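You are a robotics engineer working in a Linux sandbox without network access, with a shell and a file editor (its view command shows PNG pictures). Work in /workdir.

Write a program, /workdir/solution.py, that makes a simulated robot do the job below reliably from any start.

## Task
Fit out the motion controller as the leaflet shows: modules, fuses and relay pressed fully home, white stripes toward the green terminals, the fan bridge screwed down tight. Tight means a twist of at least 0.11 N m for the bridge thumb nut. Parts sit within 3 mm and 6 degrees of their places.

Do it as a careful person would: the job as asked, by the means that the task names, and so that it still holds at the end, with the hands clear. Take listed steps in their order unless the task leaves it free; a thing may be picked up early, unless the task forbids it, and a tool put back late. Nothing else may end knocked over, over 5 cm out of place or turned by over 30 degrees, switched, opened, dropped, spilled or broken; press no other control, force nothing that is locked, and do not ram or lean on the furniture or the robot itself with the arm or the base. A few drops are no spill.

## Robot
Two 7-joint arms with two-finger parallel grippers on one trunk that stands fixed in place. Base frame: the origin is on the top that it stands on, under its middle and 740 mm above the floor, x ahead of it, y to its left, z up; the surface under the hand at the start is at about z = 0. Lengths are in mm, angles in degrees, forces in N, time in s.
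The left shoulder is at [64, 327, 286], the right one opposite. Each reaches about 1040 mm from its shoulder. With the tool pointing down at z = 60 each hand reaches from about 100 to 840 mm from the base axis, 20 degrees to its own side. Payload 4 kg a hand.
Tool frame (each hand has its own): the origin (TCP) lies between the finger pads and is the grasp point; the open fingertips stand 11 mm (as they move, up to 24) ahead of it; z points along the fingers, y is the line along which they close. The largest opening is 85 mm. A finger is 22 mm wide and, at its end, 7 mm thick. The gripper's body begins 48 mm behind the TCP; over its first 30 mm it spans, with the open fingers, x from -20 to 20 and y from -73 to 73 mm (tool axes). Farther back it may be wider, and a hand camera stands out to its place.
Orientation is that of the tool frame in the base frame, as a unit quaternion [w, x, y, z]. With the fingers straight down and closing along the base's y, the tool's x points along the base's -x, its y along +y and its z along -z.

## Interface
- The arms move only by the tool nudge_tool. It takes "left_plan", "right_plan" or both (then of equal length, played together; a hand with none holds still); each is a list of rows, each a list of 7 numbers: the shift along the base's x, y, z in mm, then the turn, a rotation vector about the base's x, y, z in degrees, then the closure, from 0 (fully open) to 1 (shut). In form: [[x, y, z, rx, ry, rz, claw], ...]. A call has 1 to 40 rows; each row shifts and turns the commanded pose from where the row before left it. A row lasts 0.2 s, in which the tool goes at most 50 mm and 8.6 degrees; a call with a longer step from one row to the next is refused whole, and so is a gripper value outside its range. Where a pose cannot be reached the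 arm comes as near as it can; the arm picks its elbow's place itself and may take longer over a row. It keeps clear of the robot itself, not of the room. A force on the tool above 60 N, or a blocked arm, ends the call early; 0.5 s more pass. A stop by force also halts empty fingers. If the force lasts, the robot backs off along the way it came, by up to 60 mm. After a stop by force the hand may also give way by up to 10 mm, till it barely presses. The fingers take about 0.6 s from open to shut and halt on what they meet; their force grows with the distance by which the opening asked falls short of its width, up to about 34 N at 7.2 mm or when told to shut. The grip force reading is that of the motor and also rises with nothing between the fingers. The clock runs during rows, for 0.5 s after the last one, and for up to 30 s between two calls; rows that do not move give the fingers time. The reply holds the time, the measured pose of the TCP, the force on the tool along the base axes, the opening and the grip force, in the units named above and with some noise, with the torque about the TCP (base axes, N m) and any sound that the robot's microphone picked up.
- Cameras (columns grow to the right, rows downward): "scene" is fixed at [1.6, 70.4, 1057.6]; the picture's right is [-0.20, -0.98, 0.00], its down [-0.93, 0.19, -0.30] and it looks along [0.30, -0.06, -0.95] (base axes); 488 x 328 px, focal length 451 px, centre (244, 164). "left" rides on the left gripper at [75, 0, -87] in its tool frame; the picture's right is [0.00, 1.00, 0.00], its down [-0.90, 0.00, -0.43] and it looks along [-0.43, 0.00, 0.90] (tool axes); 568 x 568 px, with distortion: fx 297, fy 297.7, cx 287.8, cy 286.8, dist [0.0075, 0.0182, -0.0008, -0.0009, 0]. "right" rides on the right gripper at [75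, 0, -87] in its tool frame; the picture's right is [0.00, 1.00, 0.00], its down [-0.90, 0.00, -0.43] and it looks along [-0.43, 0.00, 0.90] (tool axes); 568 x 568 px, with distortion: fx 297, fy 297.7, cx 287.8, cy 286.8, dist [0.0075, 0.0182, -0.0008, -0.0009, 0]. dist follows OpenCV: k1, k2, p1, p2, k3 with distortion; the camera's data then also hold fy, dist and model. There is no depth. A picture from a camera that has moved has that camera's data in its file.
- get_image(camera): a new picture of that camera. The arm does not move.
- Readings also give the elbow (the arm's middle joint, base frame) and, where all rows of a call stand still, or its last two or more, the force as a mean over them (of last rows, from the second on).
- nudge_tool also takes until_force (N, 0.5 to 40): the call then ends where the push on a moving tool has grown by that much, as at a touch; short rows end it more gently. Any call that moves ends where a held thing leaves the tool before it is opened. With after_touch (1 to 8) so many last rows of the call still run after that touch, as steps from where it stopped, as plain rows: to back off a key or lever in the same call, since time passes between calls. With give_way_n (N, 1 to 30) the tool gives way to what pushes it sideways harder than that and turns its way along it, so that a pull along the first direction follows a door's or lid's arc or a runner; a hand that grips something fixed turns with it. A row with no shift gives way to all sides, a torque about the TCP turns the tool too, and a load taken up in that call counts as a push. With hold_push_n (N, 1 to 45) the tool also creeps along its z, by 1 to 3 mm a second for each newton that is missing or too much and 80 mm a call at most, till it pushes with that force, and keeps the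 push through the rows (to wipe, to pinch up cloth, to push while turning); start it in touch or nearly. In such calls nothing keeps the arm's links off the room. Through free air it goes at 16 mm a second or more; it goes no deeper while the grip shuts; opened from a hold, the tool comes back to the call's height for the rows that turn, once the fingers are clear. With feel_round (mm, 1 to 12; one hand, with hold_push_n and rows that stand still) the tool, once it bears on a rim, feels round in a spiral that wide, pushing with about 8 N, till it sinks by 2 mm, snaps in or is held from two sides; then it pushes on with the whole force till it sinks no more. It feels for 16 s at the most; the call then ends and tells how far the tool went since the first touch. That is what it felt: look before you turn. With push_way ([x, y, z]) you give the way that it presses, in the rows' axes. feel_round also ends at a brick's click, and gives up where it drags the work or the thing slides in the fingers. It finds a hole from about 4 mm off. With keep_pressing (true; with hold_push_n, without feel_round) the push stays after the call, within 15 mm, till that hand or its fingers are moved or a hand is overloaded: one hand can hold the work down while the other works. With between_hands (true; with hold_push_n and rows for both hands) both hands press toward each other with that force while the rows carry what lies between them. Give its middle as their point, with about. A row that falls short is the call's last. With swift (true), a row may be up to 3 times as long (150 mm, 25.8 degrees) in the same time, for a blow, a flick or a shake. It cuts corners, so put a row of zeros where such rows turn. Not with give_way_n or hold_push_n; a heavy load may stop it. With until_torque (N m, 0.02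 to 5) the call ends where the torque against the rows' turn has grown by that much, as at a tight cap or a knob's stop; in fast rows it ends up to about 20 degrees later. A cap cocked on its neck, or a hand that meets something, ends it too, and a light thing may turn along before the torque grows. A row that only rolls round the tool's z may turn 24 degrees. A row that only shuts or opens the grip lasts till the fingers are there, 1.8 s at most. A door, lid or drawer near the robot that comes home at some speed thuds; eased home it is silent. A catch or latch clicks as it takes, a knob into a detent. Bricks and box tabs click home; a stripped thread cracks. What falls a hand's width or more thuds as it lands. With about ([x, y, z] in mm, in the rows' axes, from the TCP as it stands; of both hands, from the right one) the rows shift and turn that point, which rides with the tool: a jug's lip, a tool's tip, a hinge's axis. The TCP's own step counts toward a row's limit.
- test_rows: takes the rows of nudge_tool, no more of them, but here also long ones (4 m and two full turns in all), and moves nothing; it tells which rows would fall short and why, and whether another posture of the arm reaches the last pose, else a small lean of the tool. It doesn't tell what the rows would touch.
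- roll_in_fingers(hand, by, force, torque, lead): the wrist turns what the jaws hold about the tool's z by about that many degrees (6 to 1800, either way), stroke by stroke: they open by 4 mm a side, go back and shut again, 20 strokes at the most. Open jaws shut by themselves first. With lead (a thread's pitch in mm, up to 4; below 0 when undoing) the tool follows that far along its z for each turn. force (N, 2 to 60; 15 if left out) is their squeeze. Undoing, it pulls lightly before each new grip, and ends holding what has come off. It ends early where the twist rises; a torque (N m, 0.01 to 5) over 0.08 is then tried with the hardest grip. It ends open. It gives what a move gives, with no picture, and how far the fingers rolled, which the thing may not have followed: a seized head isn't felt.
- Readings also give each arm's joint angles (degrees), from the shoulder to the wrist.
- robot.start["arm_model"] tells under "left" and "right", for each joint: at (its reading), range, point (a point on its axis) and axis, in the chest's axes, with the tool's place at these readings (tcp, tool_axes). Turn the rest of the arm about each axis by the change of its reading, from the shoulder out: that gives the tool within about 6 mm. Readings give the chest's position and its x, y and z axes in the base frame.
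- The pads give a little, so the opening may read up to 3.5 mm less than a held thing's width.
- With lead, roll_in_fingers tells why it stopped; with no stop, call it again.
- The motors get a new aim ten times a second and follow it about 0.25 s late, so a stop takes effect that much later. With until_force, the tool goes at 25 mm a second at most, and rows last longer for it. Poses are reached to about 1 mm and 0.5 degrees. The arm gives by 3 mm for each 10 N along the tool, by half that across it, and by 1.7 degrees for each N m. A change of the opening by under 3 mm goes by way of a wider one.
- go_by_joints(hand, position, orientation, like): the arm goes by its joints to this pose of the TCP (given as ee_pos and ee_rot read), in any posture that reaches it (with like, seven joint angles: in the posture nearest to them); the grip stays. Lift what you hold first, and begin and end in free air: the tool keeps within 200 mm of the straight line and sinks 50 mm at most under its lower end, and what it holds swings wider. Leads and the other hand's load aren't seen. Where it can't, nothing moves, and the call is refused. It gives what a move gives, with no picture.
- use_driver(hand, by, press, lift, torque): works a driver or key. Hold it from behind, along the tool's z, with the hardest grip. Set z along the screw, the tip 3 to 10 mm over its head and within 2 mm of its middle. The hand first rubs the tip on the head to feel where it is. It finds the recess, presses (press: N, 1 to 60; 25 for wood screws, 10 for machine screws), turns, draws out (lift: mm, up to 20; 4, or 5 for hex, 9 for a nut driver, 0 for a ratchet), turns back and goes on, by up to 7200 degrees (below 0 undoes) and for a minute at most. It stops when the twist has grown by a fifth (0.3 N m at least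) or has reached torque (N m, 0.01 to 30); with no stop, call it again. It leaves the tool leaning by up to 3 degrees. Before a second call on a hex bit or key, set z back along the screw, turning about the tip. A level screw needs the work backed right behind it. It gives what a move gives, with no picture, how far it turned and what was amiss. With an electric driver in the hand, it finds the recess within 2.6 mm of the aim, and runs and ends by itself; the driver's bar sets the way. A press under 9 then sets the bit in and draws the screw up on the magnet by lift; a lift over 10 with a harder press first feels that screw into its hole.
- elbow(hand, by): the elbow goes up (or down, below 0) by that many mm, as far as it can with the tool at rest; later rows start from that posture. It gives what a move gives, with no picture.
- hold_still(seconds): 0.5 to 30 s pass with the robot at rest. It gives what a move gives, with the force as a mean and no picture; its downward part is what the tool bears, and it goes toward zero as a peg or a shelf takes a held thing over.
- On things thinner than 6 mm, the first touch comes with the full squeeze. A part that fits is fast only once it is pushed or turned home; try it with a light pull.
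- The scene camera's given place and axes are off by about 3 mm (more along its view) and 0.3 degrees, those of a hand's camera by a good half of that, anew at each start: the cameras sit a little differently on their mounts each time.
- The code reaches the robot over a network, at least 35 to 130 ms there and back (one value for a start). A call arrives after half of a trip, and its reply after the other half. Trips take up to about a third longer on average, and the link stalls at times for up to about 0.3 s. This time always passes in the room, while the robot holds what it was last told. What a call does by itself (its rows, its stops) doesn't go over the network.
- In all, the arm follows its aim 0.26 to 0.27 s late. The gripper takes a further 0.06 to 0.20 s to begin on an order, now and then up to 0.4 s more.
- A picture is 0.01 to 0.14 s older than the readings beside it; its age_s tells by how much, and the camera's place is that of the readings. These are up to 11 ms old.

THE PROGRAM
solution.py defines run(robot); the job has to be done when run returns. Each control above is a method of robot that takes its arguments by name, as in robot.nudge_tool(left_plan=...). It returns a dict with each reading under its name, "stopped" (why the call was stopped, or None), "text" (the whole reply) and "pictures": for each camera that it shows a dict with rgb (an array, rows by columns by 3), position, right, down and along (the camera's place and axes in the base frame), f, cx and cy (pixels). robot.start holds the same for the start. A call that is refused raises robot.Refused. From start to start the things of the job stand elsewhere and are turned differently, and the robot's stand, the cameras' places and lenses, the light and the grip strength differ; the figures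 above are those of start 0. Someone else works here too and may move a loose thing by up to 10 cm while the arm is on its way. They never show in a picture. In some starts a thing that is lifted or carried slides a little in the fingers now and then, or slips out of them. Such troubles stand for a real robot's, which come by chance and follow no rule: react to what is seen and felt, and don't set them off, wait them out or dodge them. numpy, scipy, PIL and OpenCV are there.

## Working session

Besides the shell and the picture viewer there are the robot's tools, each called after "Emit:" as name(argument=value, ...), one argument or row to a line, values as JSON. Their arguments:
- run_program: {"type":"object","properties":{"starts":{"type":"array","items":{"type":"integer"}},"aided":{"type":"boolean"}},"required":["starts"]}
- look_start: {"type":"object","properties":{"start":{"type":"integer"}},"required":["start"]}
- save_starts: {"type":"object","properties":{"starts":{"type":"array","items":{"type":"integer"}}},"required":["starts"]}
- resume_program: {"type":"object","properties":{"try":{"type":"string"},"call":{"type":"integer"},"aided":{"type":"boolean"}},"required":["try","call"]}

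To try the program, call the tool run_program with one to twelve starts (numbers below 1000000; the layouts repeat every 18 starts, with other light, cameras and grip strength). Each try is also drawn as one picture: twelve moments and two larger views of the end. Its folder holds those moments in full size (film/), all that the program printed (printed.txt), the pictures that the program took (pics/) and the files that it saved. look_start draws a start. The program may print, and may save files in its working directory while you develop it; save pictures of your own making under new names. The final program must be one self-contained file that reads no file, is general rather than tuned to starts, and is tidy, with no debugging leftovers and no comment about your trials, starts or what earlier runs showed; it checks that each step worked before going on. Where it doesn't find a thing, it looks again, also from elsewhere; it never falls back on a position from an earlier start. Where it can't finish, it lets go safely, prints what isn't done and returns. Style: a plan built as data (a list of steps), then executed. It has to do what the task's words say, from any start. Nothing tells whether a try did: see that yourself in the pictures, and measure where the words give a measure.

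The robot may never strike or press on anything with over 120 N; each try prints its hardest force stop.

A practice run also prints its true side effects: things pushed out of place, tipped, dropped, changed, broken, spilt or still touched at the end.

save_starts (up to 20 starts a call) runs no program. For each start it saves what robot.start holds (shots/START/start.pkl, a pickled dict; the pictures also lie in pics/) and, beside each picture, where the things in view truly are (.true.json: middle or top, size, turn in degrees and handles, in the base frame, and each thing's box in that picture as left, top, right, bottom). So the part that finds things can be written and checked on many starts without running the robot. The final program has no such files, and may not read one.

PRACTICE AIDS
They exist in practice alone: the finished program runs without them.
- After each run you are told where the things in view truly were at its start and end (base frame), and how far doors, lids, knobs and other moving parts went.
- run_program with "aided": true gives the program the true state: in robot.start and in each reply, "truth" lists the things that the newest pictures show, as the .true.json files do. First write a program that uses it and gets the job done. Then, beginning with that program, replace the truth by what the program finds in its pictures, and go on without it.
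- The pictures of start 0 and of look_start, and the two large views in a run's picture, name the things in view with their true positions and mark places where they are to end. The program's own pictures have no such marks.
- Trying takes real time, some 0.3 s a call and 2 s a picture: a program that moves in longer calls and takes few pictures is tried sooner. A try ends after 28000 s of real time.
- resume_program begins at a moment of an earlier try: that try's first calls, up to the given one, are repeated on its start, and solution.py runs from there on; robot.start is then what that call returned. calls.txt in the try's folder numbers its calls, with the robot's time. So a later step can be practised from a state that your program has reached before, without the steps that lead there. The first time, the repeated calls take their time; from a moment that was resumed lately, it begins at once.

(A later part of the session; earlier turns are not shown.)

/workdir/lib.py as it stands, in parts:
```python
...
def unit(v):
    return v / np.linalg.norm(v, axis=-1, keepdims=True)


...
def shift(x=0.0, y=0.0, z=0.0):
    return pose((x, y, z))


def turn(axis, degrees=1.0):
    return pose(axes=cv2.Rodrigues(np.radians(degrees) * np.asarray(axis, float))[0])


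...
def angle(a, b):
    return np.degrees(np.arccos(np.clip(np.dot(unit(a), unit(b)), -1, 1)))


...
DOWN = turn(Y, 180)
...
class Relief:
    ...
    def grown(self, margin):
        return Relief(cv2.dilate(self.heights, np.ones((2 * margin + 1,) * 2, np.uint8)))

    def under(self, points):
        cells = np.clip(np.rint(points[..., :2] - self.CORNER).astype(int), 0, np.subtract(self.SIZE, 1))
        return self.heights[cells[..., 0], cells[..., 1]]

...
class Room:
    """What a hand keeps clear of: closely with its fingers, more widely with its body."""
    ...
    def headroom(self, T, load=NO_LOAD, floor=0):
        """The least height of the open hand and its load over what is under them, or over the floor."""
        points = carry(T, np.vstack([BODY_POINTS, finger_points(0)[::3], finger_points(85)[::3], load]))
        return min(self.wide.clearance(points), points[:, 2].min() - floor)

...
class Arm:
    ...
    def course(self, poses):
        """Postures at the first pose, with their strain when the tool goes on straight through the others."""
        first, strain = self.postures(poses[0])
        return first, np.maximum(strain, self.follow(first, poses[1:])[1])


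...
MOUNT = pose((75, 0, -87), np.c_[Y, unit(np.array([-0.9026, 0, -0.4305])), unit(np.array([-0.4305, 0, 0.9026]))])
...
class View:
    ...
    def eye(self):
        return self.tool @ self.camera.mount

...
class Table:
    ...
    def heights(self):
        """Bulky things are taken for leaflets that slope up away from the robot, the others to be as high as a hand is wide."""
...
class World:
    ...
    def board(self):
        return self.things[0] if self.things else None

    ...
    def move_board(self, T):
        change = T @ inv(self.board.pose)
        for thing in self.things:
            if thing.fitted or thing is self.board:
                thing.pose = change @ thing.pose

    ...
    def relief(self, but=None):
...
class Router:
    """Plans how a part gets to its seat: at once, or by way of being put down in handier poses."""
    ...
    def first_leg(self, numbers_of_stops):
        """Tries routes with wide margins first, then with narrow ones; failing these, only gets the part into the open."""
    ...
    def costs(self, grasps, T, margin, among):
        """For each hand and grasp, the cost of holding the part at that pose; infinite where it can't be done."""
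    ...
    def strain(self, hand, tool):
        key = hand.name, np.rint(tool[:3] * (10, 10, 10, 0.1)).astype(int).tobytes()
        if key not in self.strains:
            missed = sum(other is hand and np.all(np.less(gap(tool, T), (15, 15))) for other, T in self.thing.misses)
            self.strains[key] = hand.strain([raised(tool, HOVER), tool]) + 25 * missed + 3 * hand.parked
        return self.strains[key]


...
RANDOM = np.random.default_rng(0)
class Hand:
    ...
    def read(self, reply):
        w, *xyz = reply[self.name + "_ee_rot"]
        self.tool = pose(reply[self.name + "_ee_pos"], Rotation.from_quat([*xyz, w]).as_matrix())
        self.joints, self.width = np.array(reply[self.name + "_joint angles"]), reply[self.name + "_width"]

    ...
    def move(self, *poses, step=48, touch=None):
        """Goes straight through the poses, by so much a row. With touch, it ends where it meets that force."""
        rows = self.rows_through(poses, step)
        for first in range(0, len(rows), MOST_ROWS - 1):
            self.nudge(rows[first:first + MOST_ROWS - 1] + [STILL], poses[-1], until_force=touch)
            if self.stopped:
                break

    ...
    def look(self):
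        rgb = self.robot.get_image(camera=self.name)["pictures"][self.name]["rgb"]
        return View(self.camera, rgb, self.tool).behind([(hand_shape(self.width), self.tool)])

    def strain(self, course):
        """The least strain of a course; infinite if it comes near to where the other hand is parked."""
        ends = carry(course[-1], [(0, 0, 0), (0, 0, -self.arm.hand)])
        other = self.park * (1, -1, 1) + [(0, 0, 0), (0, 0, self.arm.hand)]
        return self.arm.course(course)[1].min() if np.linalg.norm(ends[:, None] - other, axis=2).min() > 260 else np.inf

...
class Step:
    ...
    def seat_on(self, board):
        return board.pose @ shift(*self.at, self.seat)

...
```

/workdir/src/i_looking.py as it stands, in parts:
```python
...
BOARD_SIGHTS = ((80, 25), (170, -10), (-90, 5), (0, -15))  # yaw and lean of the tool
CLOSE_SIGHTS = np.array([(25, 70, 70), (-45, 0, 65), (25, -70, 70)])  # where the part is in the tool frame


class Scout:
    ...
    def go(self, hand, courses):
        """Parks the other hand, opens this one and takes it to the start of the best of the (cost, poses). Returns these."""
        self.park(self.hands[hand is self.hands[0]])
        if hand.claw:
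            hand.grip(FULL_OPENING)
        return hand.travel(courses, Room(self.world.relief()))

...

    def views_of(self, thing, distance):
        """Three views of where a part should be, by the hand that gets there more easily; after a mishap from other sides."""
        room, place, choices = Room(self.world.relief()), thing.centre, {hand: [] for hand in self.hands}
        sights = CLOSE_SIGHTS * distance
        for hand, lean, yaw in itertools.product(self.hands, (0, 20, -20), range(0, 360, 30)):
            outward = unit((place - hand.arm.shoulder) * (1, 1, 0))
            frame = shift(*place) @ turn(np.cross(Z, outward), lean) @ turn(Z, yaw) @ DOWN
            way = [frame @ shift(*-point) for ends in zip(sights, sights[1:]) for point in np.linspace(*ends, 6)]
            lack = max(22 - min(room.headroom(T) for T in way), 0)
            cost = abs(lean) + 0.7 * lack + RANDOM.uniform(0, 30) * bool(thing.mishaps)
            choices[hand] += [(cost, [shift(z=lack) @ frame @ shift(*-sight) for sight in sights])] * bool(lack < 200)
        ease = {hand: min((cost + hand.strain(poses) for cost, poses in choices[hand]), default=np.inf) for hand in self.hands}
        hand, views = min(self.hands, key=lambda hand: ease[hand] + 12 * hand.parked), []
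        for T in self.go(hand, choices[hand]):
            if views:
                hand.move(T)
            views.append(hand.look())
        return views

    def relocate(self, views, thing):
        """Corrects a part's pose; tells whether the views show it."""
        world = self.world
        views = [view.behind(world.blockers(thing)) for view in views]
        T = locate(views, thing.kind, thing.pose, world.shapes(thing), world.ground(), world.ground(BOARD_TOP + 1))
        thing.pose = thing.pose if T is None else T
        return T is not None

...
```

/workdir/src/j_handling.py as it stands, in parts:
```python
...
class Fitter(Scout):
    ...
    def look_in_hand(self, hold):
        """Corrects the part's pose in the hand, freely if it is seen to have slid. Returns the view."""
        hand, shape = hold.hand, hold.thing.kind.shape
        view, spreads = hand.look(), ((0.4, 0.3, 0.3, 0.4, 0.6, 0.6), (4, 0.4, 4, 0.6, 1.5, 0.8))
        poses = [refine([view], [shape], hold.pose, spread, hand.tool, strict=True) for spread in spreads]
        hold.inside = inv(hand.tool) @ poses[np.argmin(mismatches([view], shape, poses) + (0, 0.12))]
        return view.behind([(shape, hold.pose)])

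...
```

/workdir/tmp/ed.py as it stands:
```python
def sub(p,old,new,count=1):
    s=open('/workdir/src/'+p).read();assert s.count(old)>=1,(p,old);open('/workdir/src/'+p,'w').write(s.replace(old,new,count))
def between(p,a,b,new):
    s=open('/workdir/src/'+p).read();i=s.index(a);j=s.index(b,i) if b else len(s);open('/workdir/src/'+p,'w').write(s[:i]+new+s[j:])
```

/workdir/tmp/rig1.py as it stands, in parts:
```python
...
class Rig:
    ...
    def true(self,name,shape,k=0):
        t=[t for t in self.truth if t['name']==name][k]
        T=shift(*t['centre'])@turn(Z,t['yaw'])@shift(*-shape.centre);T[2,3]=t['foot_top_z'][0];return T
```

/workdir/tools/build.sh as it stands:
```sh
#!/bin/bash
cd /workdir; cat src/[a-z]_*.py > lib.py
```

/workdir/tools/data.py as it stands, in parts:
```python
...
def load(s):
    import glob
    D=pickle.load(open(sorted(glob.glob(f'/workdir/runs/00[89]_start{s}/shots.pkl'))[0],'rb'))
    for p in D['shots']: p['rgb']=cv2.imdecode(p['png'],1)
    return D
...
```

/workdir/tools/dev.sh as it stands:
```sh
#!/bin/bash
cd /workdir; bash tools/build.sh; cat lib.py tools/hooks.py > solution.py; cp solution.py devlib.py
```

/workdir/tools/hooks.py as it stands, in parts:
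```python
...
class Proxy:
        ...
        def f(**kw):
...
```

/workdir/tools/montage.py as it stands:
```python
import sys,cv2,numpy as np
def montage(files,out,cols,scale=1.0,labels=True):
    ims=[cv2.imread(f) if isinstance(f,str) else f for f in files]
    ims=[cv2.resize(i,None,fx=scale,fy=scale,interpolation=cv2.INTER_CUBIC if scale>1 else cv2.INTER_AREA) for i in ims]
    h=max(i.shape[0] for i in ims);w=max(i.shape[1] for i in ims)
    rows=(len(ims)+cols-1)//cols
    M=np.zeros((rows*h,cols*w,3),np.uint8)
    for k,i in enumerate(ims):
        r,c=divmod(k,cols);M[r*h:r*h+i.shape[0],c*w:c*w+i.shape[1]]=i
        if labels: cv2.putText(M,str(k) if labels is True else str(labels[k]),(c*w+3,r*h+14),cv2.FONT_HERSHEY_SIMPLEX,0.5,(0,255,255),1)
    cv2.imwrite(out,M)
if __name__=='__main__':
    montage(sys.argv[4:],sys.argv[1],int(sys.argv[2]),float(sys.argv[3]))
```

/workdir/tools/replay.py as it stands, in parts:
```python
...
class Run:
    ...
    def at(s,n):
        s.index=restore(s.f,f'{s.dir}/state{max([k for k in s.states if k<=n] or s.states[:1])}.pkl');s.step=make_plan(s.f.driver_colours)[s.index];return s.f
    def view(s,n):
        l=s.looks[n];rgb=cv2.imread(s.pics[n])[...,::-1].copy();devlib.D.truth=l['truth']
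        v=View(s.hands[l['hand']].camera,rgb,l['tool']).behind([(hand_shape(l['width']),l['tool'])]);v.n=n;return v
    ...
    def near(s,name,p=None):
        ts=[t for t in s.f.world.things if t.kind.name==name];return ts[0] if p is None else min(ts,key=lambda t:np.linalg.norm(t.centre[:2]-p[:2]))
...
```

```bash
cd /workdir && cat > tmp/e50.py <<'E'
exec(open('tmp/ed.py').read())
sub('src/i_looking.py','''CLOSE_SIGHTS = np.array([(25, 70, 70), (-45, 0, 65), (25, -70, 70)])  # where the part is in the tool frame
''','''CLOSE_SIGHTS = (  # a cost, and where the part is in the tool frame for each view: round the hand or, in a corner, beyond it
    (0, np.array([(25, 70, 70), (-45, 0, 65), (25, -70, 70)])),
    (25, np.array([(-30, 75, 85), (-80, 0, 60), (-30, -75, 85)])),
)
''')
between('src/i_looking.py','    def views_of(self','    def relocate(','''    def rounds_of_sights(self, hand, thing, distance):
        """The (cost, poses) in which a hand can look at a part from three sides; after a mishap, other sides are preferred."""
        room, place, courses = Room(self.world.relief()), thing.centre, []
        outward = unit((place - hand.arm.shoulder) * (1, 1, 0))
        for (cost, sights), lean, yaw in itertools.product(CLOSE_SIGHTS, (0, 20, -20), range(0, 360, 30)):
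            frame = shift(*place) @ turn(np.cross(Z, outward), lean) @ turn(Z, yaw) @ DOWN
            way = [frame @ shift(*-distance * point) for ends in zip(sights, sights[1:]) for point in np.linspace(*ends, 5)]
            lack = max(22 - min(room.headroom(T) for T in way), 0)
            cost += abs(lean) + 0.7 * lack + RANDOM.uniform(0, 30) * bool(thing.mishaps)
            if lack < 200:
                courses.append((cost, [shift(z=lack) @ frame @ shift(*-distance * sight) for sight in sights]))
        return sorted(courses, key=lambda course: course[0])[:40]

    def views_of(self, thing, distance):
        """Three views of where a part should be, by the hand that gets there more easily."""
        choices = {hand: self.rounds_of_sights(hand, thing, distance) for hand in self.hands}
        ease = {hand: min((cost + hand.strain(poses) for cost, poses in choices[hand]), default=np.inf) for hand in self.hands}
        hand, views = min(self.hands, key=lambda hand: ease[hand] + 12 * hand.parked), []
        for T in self.go(hand, choices[hand]):
            if views:
                hand.move(T)
            views.append(hand.look())
        return views

''')
sub('src/j_handling.py','''        view, spreads = hand.look(), ((0.4, 0.3, 0.3, 0.4, 0.6, 0.6), (4, 0.4, 4, 0.6, 1.5, 0.8))''','''        view, spreads = hand.look(), ((0.4, 0.3, 0.3, 0.4, 0.6, 0.6), (0.4, 0.3, 4, 0.6, 1.5, 0.8))''')
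E
cat tmp/ed.py; python tmp/e50.py && tools/build.sh && tools/dev.sh; cat > tmp/t41.py <<'E'
import sys;sys.path.insert(0,'/workdir/tools')
from replay import *
r=Run('016_start16');f=r.at(178)
t=r.near('thumb nut');import time
f.world.things=[x for x in f.world.things if x is t or x.kind.flat]
f.world.move_board(shift(150,100)@f.world.board.pose)
for x in (70,85,100,130,160):
    row=[]
    for y in range(0,-480,-40):
        t.pose=shift(x,y,0);t0=time.time()
        if f.world.relief(t).grown(12).under(t.centre)>50: row.append('   --    ');continue
        e=min(min((c+h.strain(p) for c,p in f.rounds_of_sights(h,t,1)),default=np.inf) for h in f.hands);dt=time.time()-t0
        leg=Router(f.world,f.hands,t,r.step.seat_on(f.world.board)).first_leg((0,1))
        row.append(f'{e:4.0f}/{leg.whole_cost if leg else np.inf:4.0f}')
    print(x,' '.join(row),f'{dt:.1f}s',flush=True)
E
OMP_NUM_THREADS=1 python tmp/t41.py
```

```text
def sub(p,old,new,count=1):
    s=open('/workdir/src/'+p).read();assert s.count(old)>=1,(p,old);open('/workdir/src/'+p,'w').write(s.replace(old,new,count))
def between(p,a,b,new):
    s=open('/workdir/src/'+p).read();i=s.index(a);j=s.index(b,i) if b else len(s);open('/workdir/src/'+p,'w').write(s[:i]+new+s[j:])Traceback (most recent call last):
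  File "/workdir/tmp/e50.py", line 2, in <module>
    sub('src/i_looking.py','''CLOSE_SIGHTS = np.array([(25, 70, 70), (-45, 0, 65), (25, -70, 70)])  # where the part is in the tool frame
    ~~~^^^^^^^^^^^^^^^^^^^^^^^^^^^^^^^^^^^^^^^^^^^^^^^^^^^^^^^^^^^^^^^^^^^^^^^^^^^^^^^^^^^^^^^^^^^^^^^^^^^^^^^^^^^^^^^^^^^^^^^^^^^^^^^^^^
    ''','''CLOSE_SIGHTS = (  # a cost, and where the part is in the tool frame for each view: round the hand or, in a corner, beyond it
    ^^^^^^^^^^^^^^^^^^^^^^^^^^^^^^^^^^^^^^^^^^^^^^^^^^^^^^^^^^^^^^^^^^^^^^^^^^^^^^^^^^^^^^^^^^^^^^^^^^^^^^^^^^^^^^^^^^^^^^^^^^^^^^^^^^^
    ...<2 lines>...
    )
    ^
    ''')
    ^^^^
  File "<string>", line 2, in sub
FileNotFoundError: [Errno 2] No such file or directory: '/workdir/src/src/i_looking.py'
Traceback (most recent call last):
  File "/workdir/tmp/t41.py", line 12, in <module>
    e=min(min((c+h.strain(p) for c,p in f.rounds_of_sights(h,t,1)),default=np.inf) for h in f.hands);dt=time.time()-t0
  File "/workdir/tmp/t41.py", line 12, in <genexpr>
    e=min(min((c+h.strain(p) for c,p in f.rounds_of_sights(h,t,1)),default=np.inf) for h in f.hands);dt=time.time()-t0
                                        ^^^^^^^^^^^^^^^^^^
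AttributeError: 'Fitter' object has no attribute 'rounds_of_sights'
```

```bash
cd /workdir && ls shots | head -30 | tr '\n' ' '; python3 - <<'E'
import json,glob,numpy as np
P=[]
for s in range(18):
    seen={}
    for f in glob.glob(f'/workdir/shots/{s}/pics/*.true.json')+glob.glob(f'/workdir/shots/{s}/*.true.json'):
        d=json.load(open(f))
        L=d if isinstance(d,list) else d.get('things',d)
        for t in L:
            c=t.get('centre') or t.get('middle')
            seen[(t['name'],tuple(np.round(c)))]=1
    for n,c in seen: P.append((s,n,c))
P=[p for p in P if 'leaflet' not in p[1]]
print(len(P))
for p in sorted(P,key=lambda p:p[2][0])[:22]: print(p[0],p[1],[float(v) for v in p[2]])
A=np.array([p[2] for p in P]);print(A.min(0),A.max(0))
E
```

```text
0 1 10 11 12 13 14 15 16 17 2 3 4 5 6 7 8 9 287
7 brass spacer [83.0, -159.0, 15.0]
5 bridge thumb nut [103.0, -180.0, 8.0]
16 bridge thumb nut [106.0, -86.0, 8.0]
7 purple driver module [117.0, 94.0, 11.0]
5 yellow fuse [129.0, 205.0, 3.0]
2 brass spacer [130.0, -143.0, 15.0]
7 yellow fuse [142.0, 21.0, 3.0]
7 processor module [144.0, 214.0, 10.0]
16 relay [150.0, 405.0, 12.0]
11 red driver module [152.0, -154.0, 11.0]
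16 bridge thumb nut [153.0, -173.0, 8.0]
5 bridge thumb nut [157.0, 53.0, 8.0]
7 bridge thumb nut [158.0, 96.0, 8.0]
11 purple driver module [158.0, 47.0, 11.0]
1 red driver module [167.0, -155.0, 11.0]
15 relay [170.0, -37.0, 15.0]
6 radio module [171.0, 59.0, 10.0]
4 processor module [176.0, 46.0, 10.0]
0 purple driver module [178.0, 371.0, 11.0]
14 red driver module [178.0, 160.0, 11.0]
3 bridge thumb nut [179.0, -269.0, 8.0]
17 red driver module [181.0, 201.0, 11.0]
[  83. -615.    3.] [558. 499.  29.]
```

```bash
cd /workdir && sed -i "s#'src/#'#g" tmp/e50.py && python tmp/e50.py && tools/build.sh && tools/dev.sh && OMP_NUM_THREADS=1 python tmp/t41.py
```

```text
bash: tools/dev.sh: Permission denied
```

```bash
cd /workdir && cat tools/dev.sh tools/build.sh; chmod +x tools/*.sh; tools/dev.sh && OMP_NUM_THREADS=1 python tmp/t41.py
```

```text
#!/bin/bash
cd /workdir; bash tools/build.sh; cat lib.py tools/hooks.py > solution.py; cp solution.py devlib.py
#!/bin/bash
cd /workdir; cat src/[a-z]_*.py > lib.py
70    --        --       77/  54  inf/  85  inf/  86  inf/  58  inf/  69    --        --        --        --       91/ inf 0.6s
85  inf/  53   85/  53   69/  52   76/  77   77/  84  inf/  58  inf/  98    --        --        --        --       97/ 133 0.6s
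100   55/  48   59/  52   64/  89   53/  67   62/  78   73/  57  inf/  98    --        --        --        --      115/ 123 0.6s
130   38/  80   44/  76   40/  64   41/  44   42/  69   48/  55   63/  56   61/  95    --        --       89/ 107   75/ 107 1.1s
160   27/  49   28/  48   24/  38   22/  32   22/  52   22/  55   52/  55   53/  55   53/  93   52/  93   63/  98   48/  98 0.8s
```

```bash
cd /workdir && cat > tmp/e51.py <<'E'
exec(open('tmp/ed.py').read())
between('i_looking.py','CLOSE_SIGHTS = (','class Scout','''CLOSE_SIGHTS = (  # a cost, and where the part is in the tool frame for each view: round the hand or, in a corner, beyond it
    (0, np.array([(25, 70, 70), (-45, 0, 65), (25, -70, 70)])),
    (25, np.array([(-30, 75, 85), (-75, 0, 80), (-30, -75, 85)])),
    (40, np.array([(-70, 45, 85), (10, 0, 70), (-70, -45, 85)])),
)


''')
E
python tmp/e51.py && tools/dev.sh && sed -i 's/for x in (70,85,100,130,160)/for x in (40,70,85,100,130)/; s/range(0,-480,-40)/range(0,-520,-40)/' tmp/t41.py && OMP_NUM_THREADS=1 python tmp/t41.py
```

```text
40    --        --      inf/  73  inf/ 141  inf/  89  inf/  60  inf/ 128    --        --        --        --       80/ 142   66/ inf 1.6s
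70    --        --       77/  54  inf/  85  inf/  86  inf/  58  inf/  69    --        --        --        --       91/ inf   80/ inf 1.5s
85  inf/  53   85/  53   69/  52   76/  77   77/  84  inf/  58  inf/  98    --        --        --        --       97/ 133   88/ inf 1.0s
100   55/  48   59/  52   64/  89   53/  67   62/  78   73/  57  inf/  98    --        --        --        --      115/ 123   98/ 162 0.9s
130   38/  80   44/  76   40/  64   41/  44   42/  69   48/  55   48/  56   58/  95    --        --       78/ 107   75/ 107   83/ 123 0.9s
```

```bash
cd /workdir && cat > tmp/t42.py <<'E'
import sys;sys.path.insert(0,'/workdir/tools')
from replay import *
r=Run('016_start16');f=r.at(178)
t=r.near('thumb nut');import time
f.world.things=[x for x in f.world.things if x is t or x.kind.flat]
f.world.move_board(shift(150,100)@f.world.board.pose)
for p in ((70,-160),(85,-200),(85,-240),(85,0)):
    t.pose=shift(*p,0)
    leg=Router(f.world,f.hands,t,r.step.seat_on(f.world.board)).first_leg((0,1))
    T=leg.start@leg.grasp;print(p,leg.hand.name,leg.last,T[:3,0].round(2).tolist(),T[:3,2].round(2).tolist())
    for h in f.hands:
        C=f.rounds_of_sights(h,t,1);print(h.name,len(C),[(round(c),[round(min(h.strain([T]),999)) for T in ps]) for c,ps in C[:10]])
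E
OMP_NUM_THREADS=1 python tmp/t42.py; python3 - <<'E'
import cv2,numpy as np
ims=[cv2.resize(cv2.imread(f'/workdir/shots/{s}/pics/000_scene.png'),None,fx=1.4,fy=1.4) for s in (7,5)]
cv2.imwrite('/workdir/tmp/m.png',np.hstack(ims))
E
```

```text
(70, -160) left True [0.5, -0.87, -0.0] [-0.0, 0.0, -1.0]
left 0 []
right 0 []
(85, -200) left False [-0.75, -0.43, 0.5] [-0.43, -0.25, -0.87]
left 0 []
right 0 []
(85, -240) left False [0.75, 0.43, -0.5] [-0.43, -0.25, -0.87]
left 0 []
right 0 []
(85, 0) left False [0.94, -0.0, -0.34] [-0.34, 0.0, -0.94]
left 4 [(100, [35, 5, 999]), (117, [5, 999, 999]), (134, [12, 25, 999]), (149, [999, 0, 14])]
right 4 [(100, [999, 5, 35]), (117, [999, 999, 5]), (134, [999, 25, 12]), (149, [14, 0, 999])]
```

View /workdir/tmp/m.png

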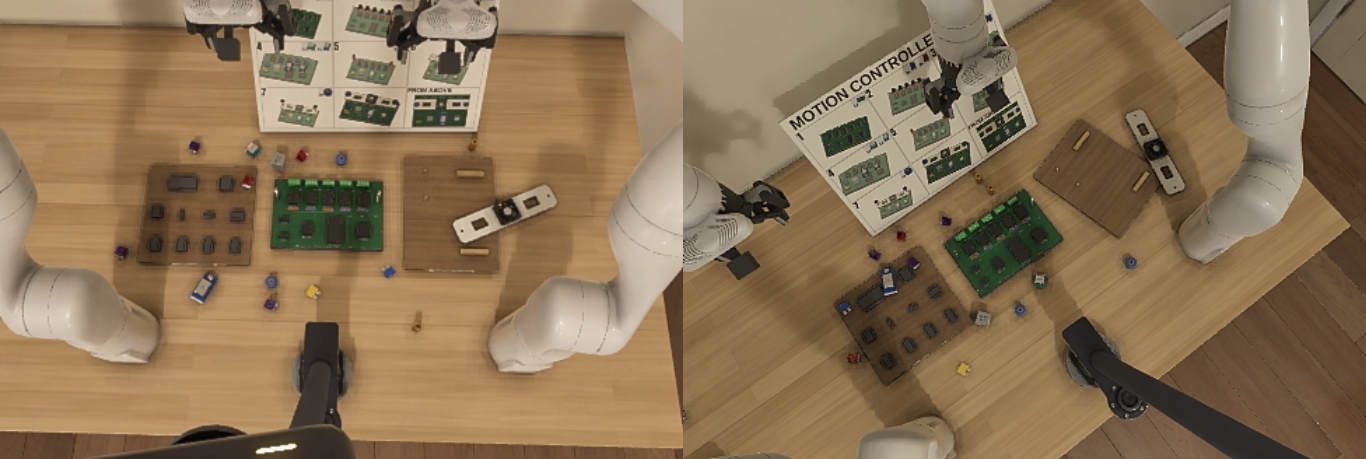

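```bash
cd /workdir && cat > tmp/t43.py <<'E'
import sys;sys.path.insert(0,'/workdir/tools')
from replay import *
ims=[]
for name,n in (('016_start16',178),('016_start2',200),('016_start6',200),('016_start0',200)):
    r=Run(name);f=r.at(n)
    H=f.world.relief().heights[::-1,::-1];im=cv2.applyColorMap(np.uint8(np.clip(np.sqrt(H/450),0,1)*255),cv2.COLORMAP_JET)
    for x in (0,100,200): cv2.line(im,(0,849-x),(1700,849-x),(255,255,255),1)
    for y in range(-400,401,100): cv2.line(im,(849-y,0),(849-y,1000),(255,255,255),1)
    ims.append(cv2.resize(im[150:950,150:1550],None,fx=.5,fy=.5,interpolation=cv2.INTER_AREA))
cv2.imwrite('tmp/m.png',np.vstack([np.hstack(ims[:2]),np.hstack(ims[2:])]))
E
OMP_NUM_THREADS=1 python tmp/t43.py
```

```text
(no output)
```

View /workdir/tmp/m.png

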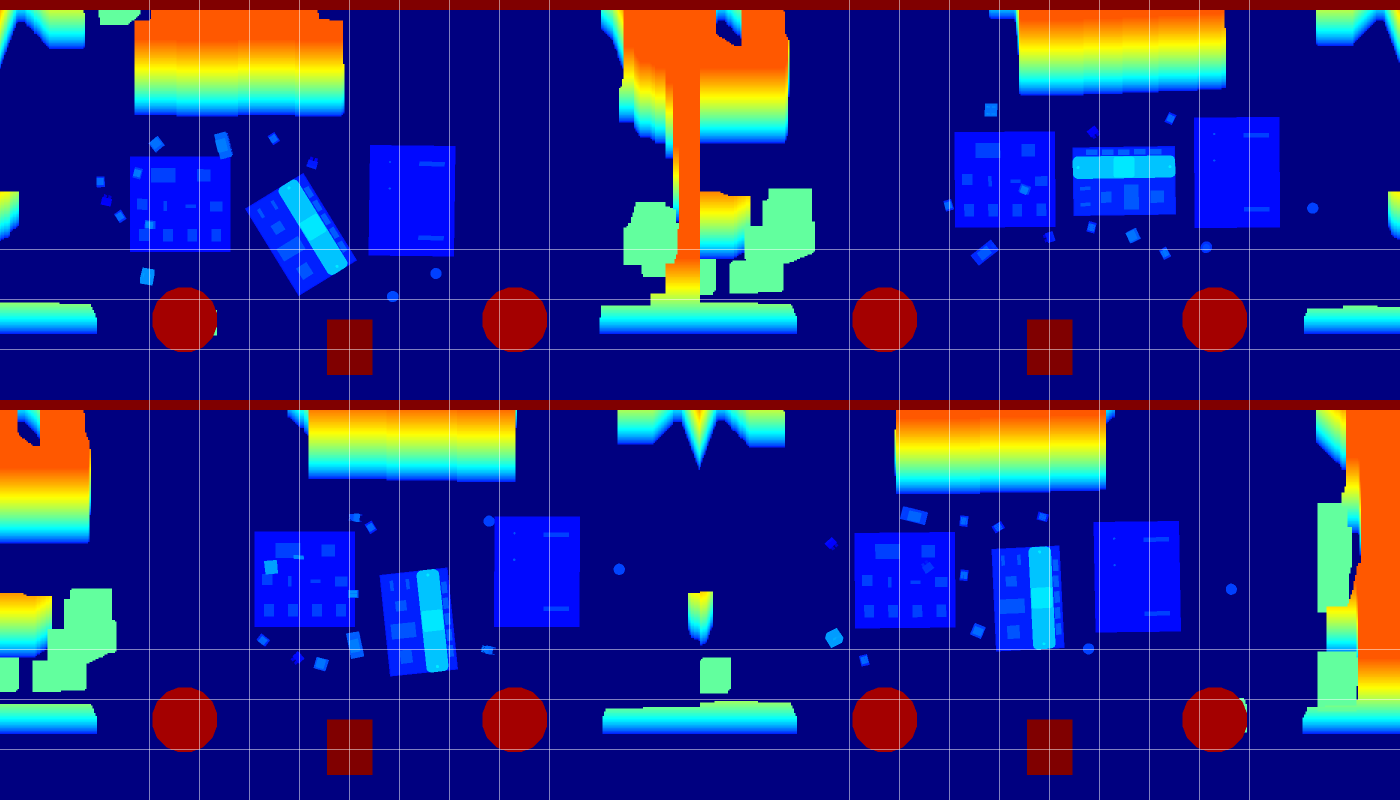

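```bash
cd /workdir && cat > tmp/e52.py <<'E'
exec(open('tmp/ed.py').read())
between('i_looking.py','CLOSE_SIGHTS = (','class Scout','''CLOSE_SIGHTS = np.array([(25, 70, 70), (25, -70, 70), (-45, 0, 65), (-75, 0, 85)])  # where the part is in the tool frame


''')
between('i_looking.py','    def rounds_of_sights(self','    def relocate(','''    def viewpoints(self, hand, thing, distance):
        """The (cost, tool pose) from which a hand can look at a part; after a mishap, chance has a say in the costs."""
        room, points = Room(self.world.relief()), []
        for sight, lean, yaw in itertools.product(CLOSE_SIGHTS * distance, (0, 20, -20), range(0, 360, 30)):
            T = shift(*thing.centre) @ turn(Z, yaw) @ turn(Y, lean) @ DOWN @ shift(*-sight)
            lack = max(22 - room.headroom(T), 0)
            cost = abs(lean) + 0.7 * lack + 0.3 * sight[2] + RANDOM.uniform(0, 20) * bool(thing.mishaps)
            if lack < 200:
                points.append((cost + hand.strain([shift(z=lack) @ T]), shift(z=lack) @ T))
        return sorted(points, key=lambda point: point[0])

    def views_of(self, thing, distance):
        """Views from three sides of where a part should be, by the hand that gets there more easily."""
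        points, views = {hand: self.viewpoints(hand, thing, distance) for hand in self.hands}, []
        hand = min(self.hands, key=lambda hand: np.mean([min(cost, 200) for cost, _ in points[hand][:12]] or 200) + 12 * hand.parked)

        def sameness(T):
            line = (T @ MOUNT)[:3, 3] - thing.centre
            return sum(3 * max(42 - angle(line, view.eye[:3, 3] - thing.centre), 0) for view in views)

        for _ in range(3):
            self.go(hand, sorted(((cost + sameness(T), [T]) for cost, T in points[hand]), key=lambda course: course[0])[:16])
            views.append(hand.look())
        return views

''')
E
python tmp/e52.py && tools/dev.sh; cat > tmp/t41.py <<'E'
import sys;sys.path.insert(0,'/workdir/tools')
from replay import *
r=Run('016_start16');f=r.at(178)
t=r.near('thumb nut');import time
f.world.things=[x for x in f.world.things if x is t or x.kind.flat]
f.world.move_board(shift(150,100)@f.world.board.pose)
for x in (40,70,100,130,300,450,560):
    row=[]
    for y in (range(0,-520,-40) if x<200 else range(0,-700,-60)):
        t.pose=shift(x,y,0);t0=time.time()
        if f.world.relief(t).grown(12).under(t.centre)>50: row.append('   --    ');continue
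        P=[[c for c,_ in f.viewpoints(h,t,1) if c<999] for h in f.hands];dt=time.time()-t0
        p=min(P,key=lambda p:np.mean((p+[200]*12)[:12]))
        row.append(f'{min(p,default=999):4.0f}/{len(p):4d}')
    print(x,' '.join(row),f'{dt:.1f}s',flush=True)
E
OMP_NUM_THREADS=1 python tmp/t41.py
```

```text
40    --        --       42/  26   42/  24   42/  35   42/  30   47/  17    --        --        --        --       46/  23   40/  49 0.3s
70    --        --       37/  36   34/  36   36/  38   42/  34   42/  18    --        --        --        --       46/  27   46/  50 0.5s
100   31/  40   23/  37   26/  48   26/  44   27/  54   38/  39   42/  29    --        --        --        --       46/  30   46/  51 0.3s
130   21/  52   21/  48   20/  45   24/  61   24/  59   28/  45   40/  36   40/  20    --        --       45/  19   44/  39   41/  56 0.3s
300   20/ 137   20/ 139   20/ 135   20/ 112   20/ 103   20/  91   20/  91   20/  95   20/ 108   20/ 100    --        --     0.7s
450   20/ 135   20/ 135   20/ 135   20/ 134   20/ 130   20/ 130   20/ 130   20/ 128   20/ 124   20/  99    --        --     0.8s
560    --       20/  79   20/  85   20/  88   20/  88   20/  88   20/  87   20/  82   20/  71    --        --        --     0.4s
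```

```bash
cd /workdir && echo "115, None, 0" > tmp/dev.txt && tools/dev.sh && python -c "import solution" && df -h /workdir | tail -1 && du -sh runs
```

```text
/dev/vda        252G  3.7G   78G   5% /
2.2G	runs
```

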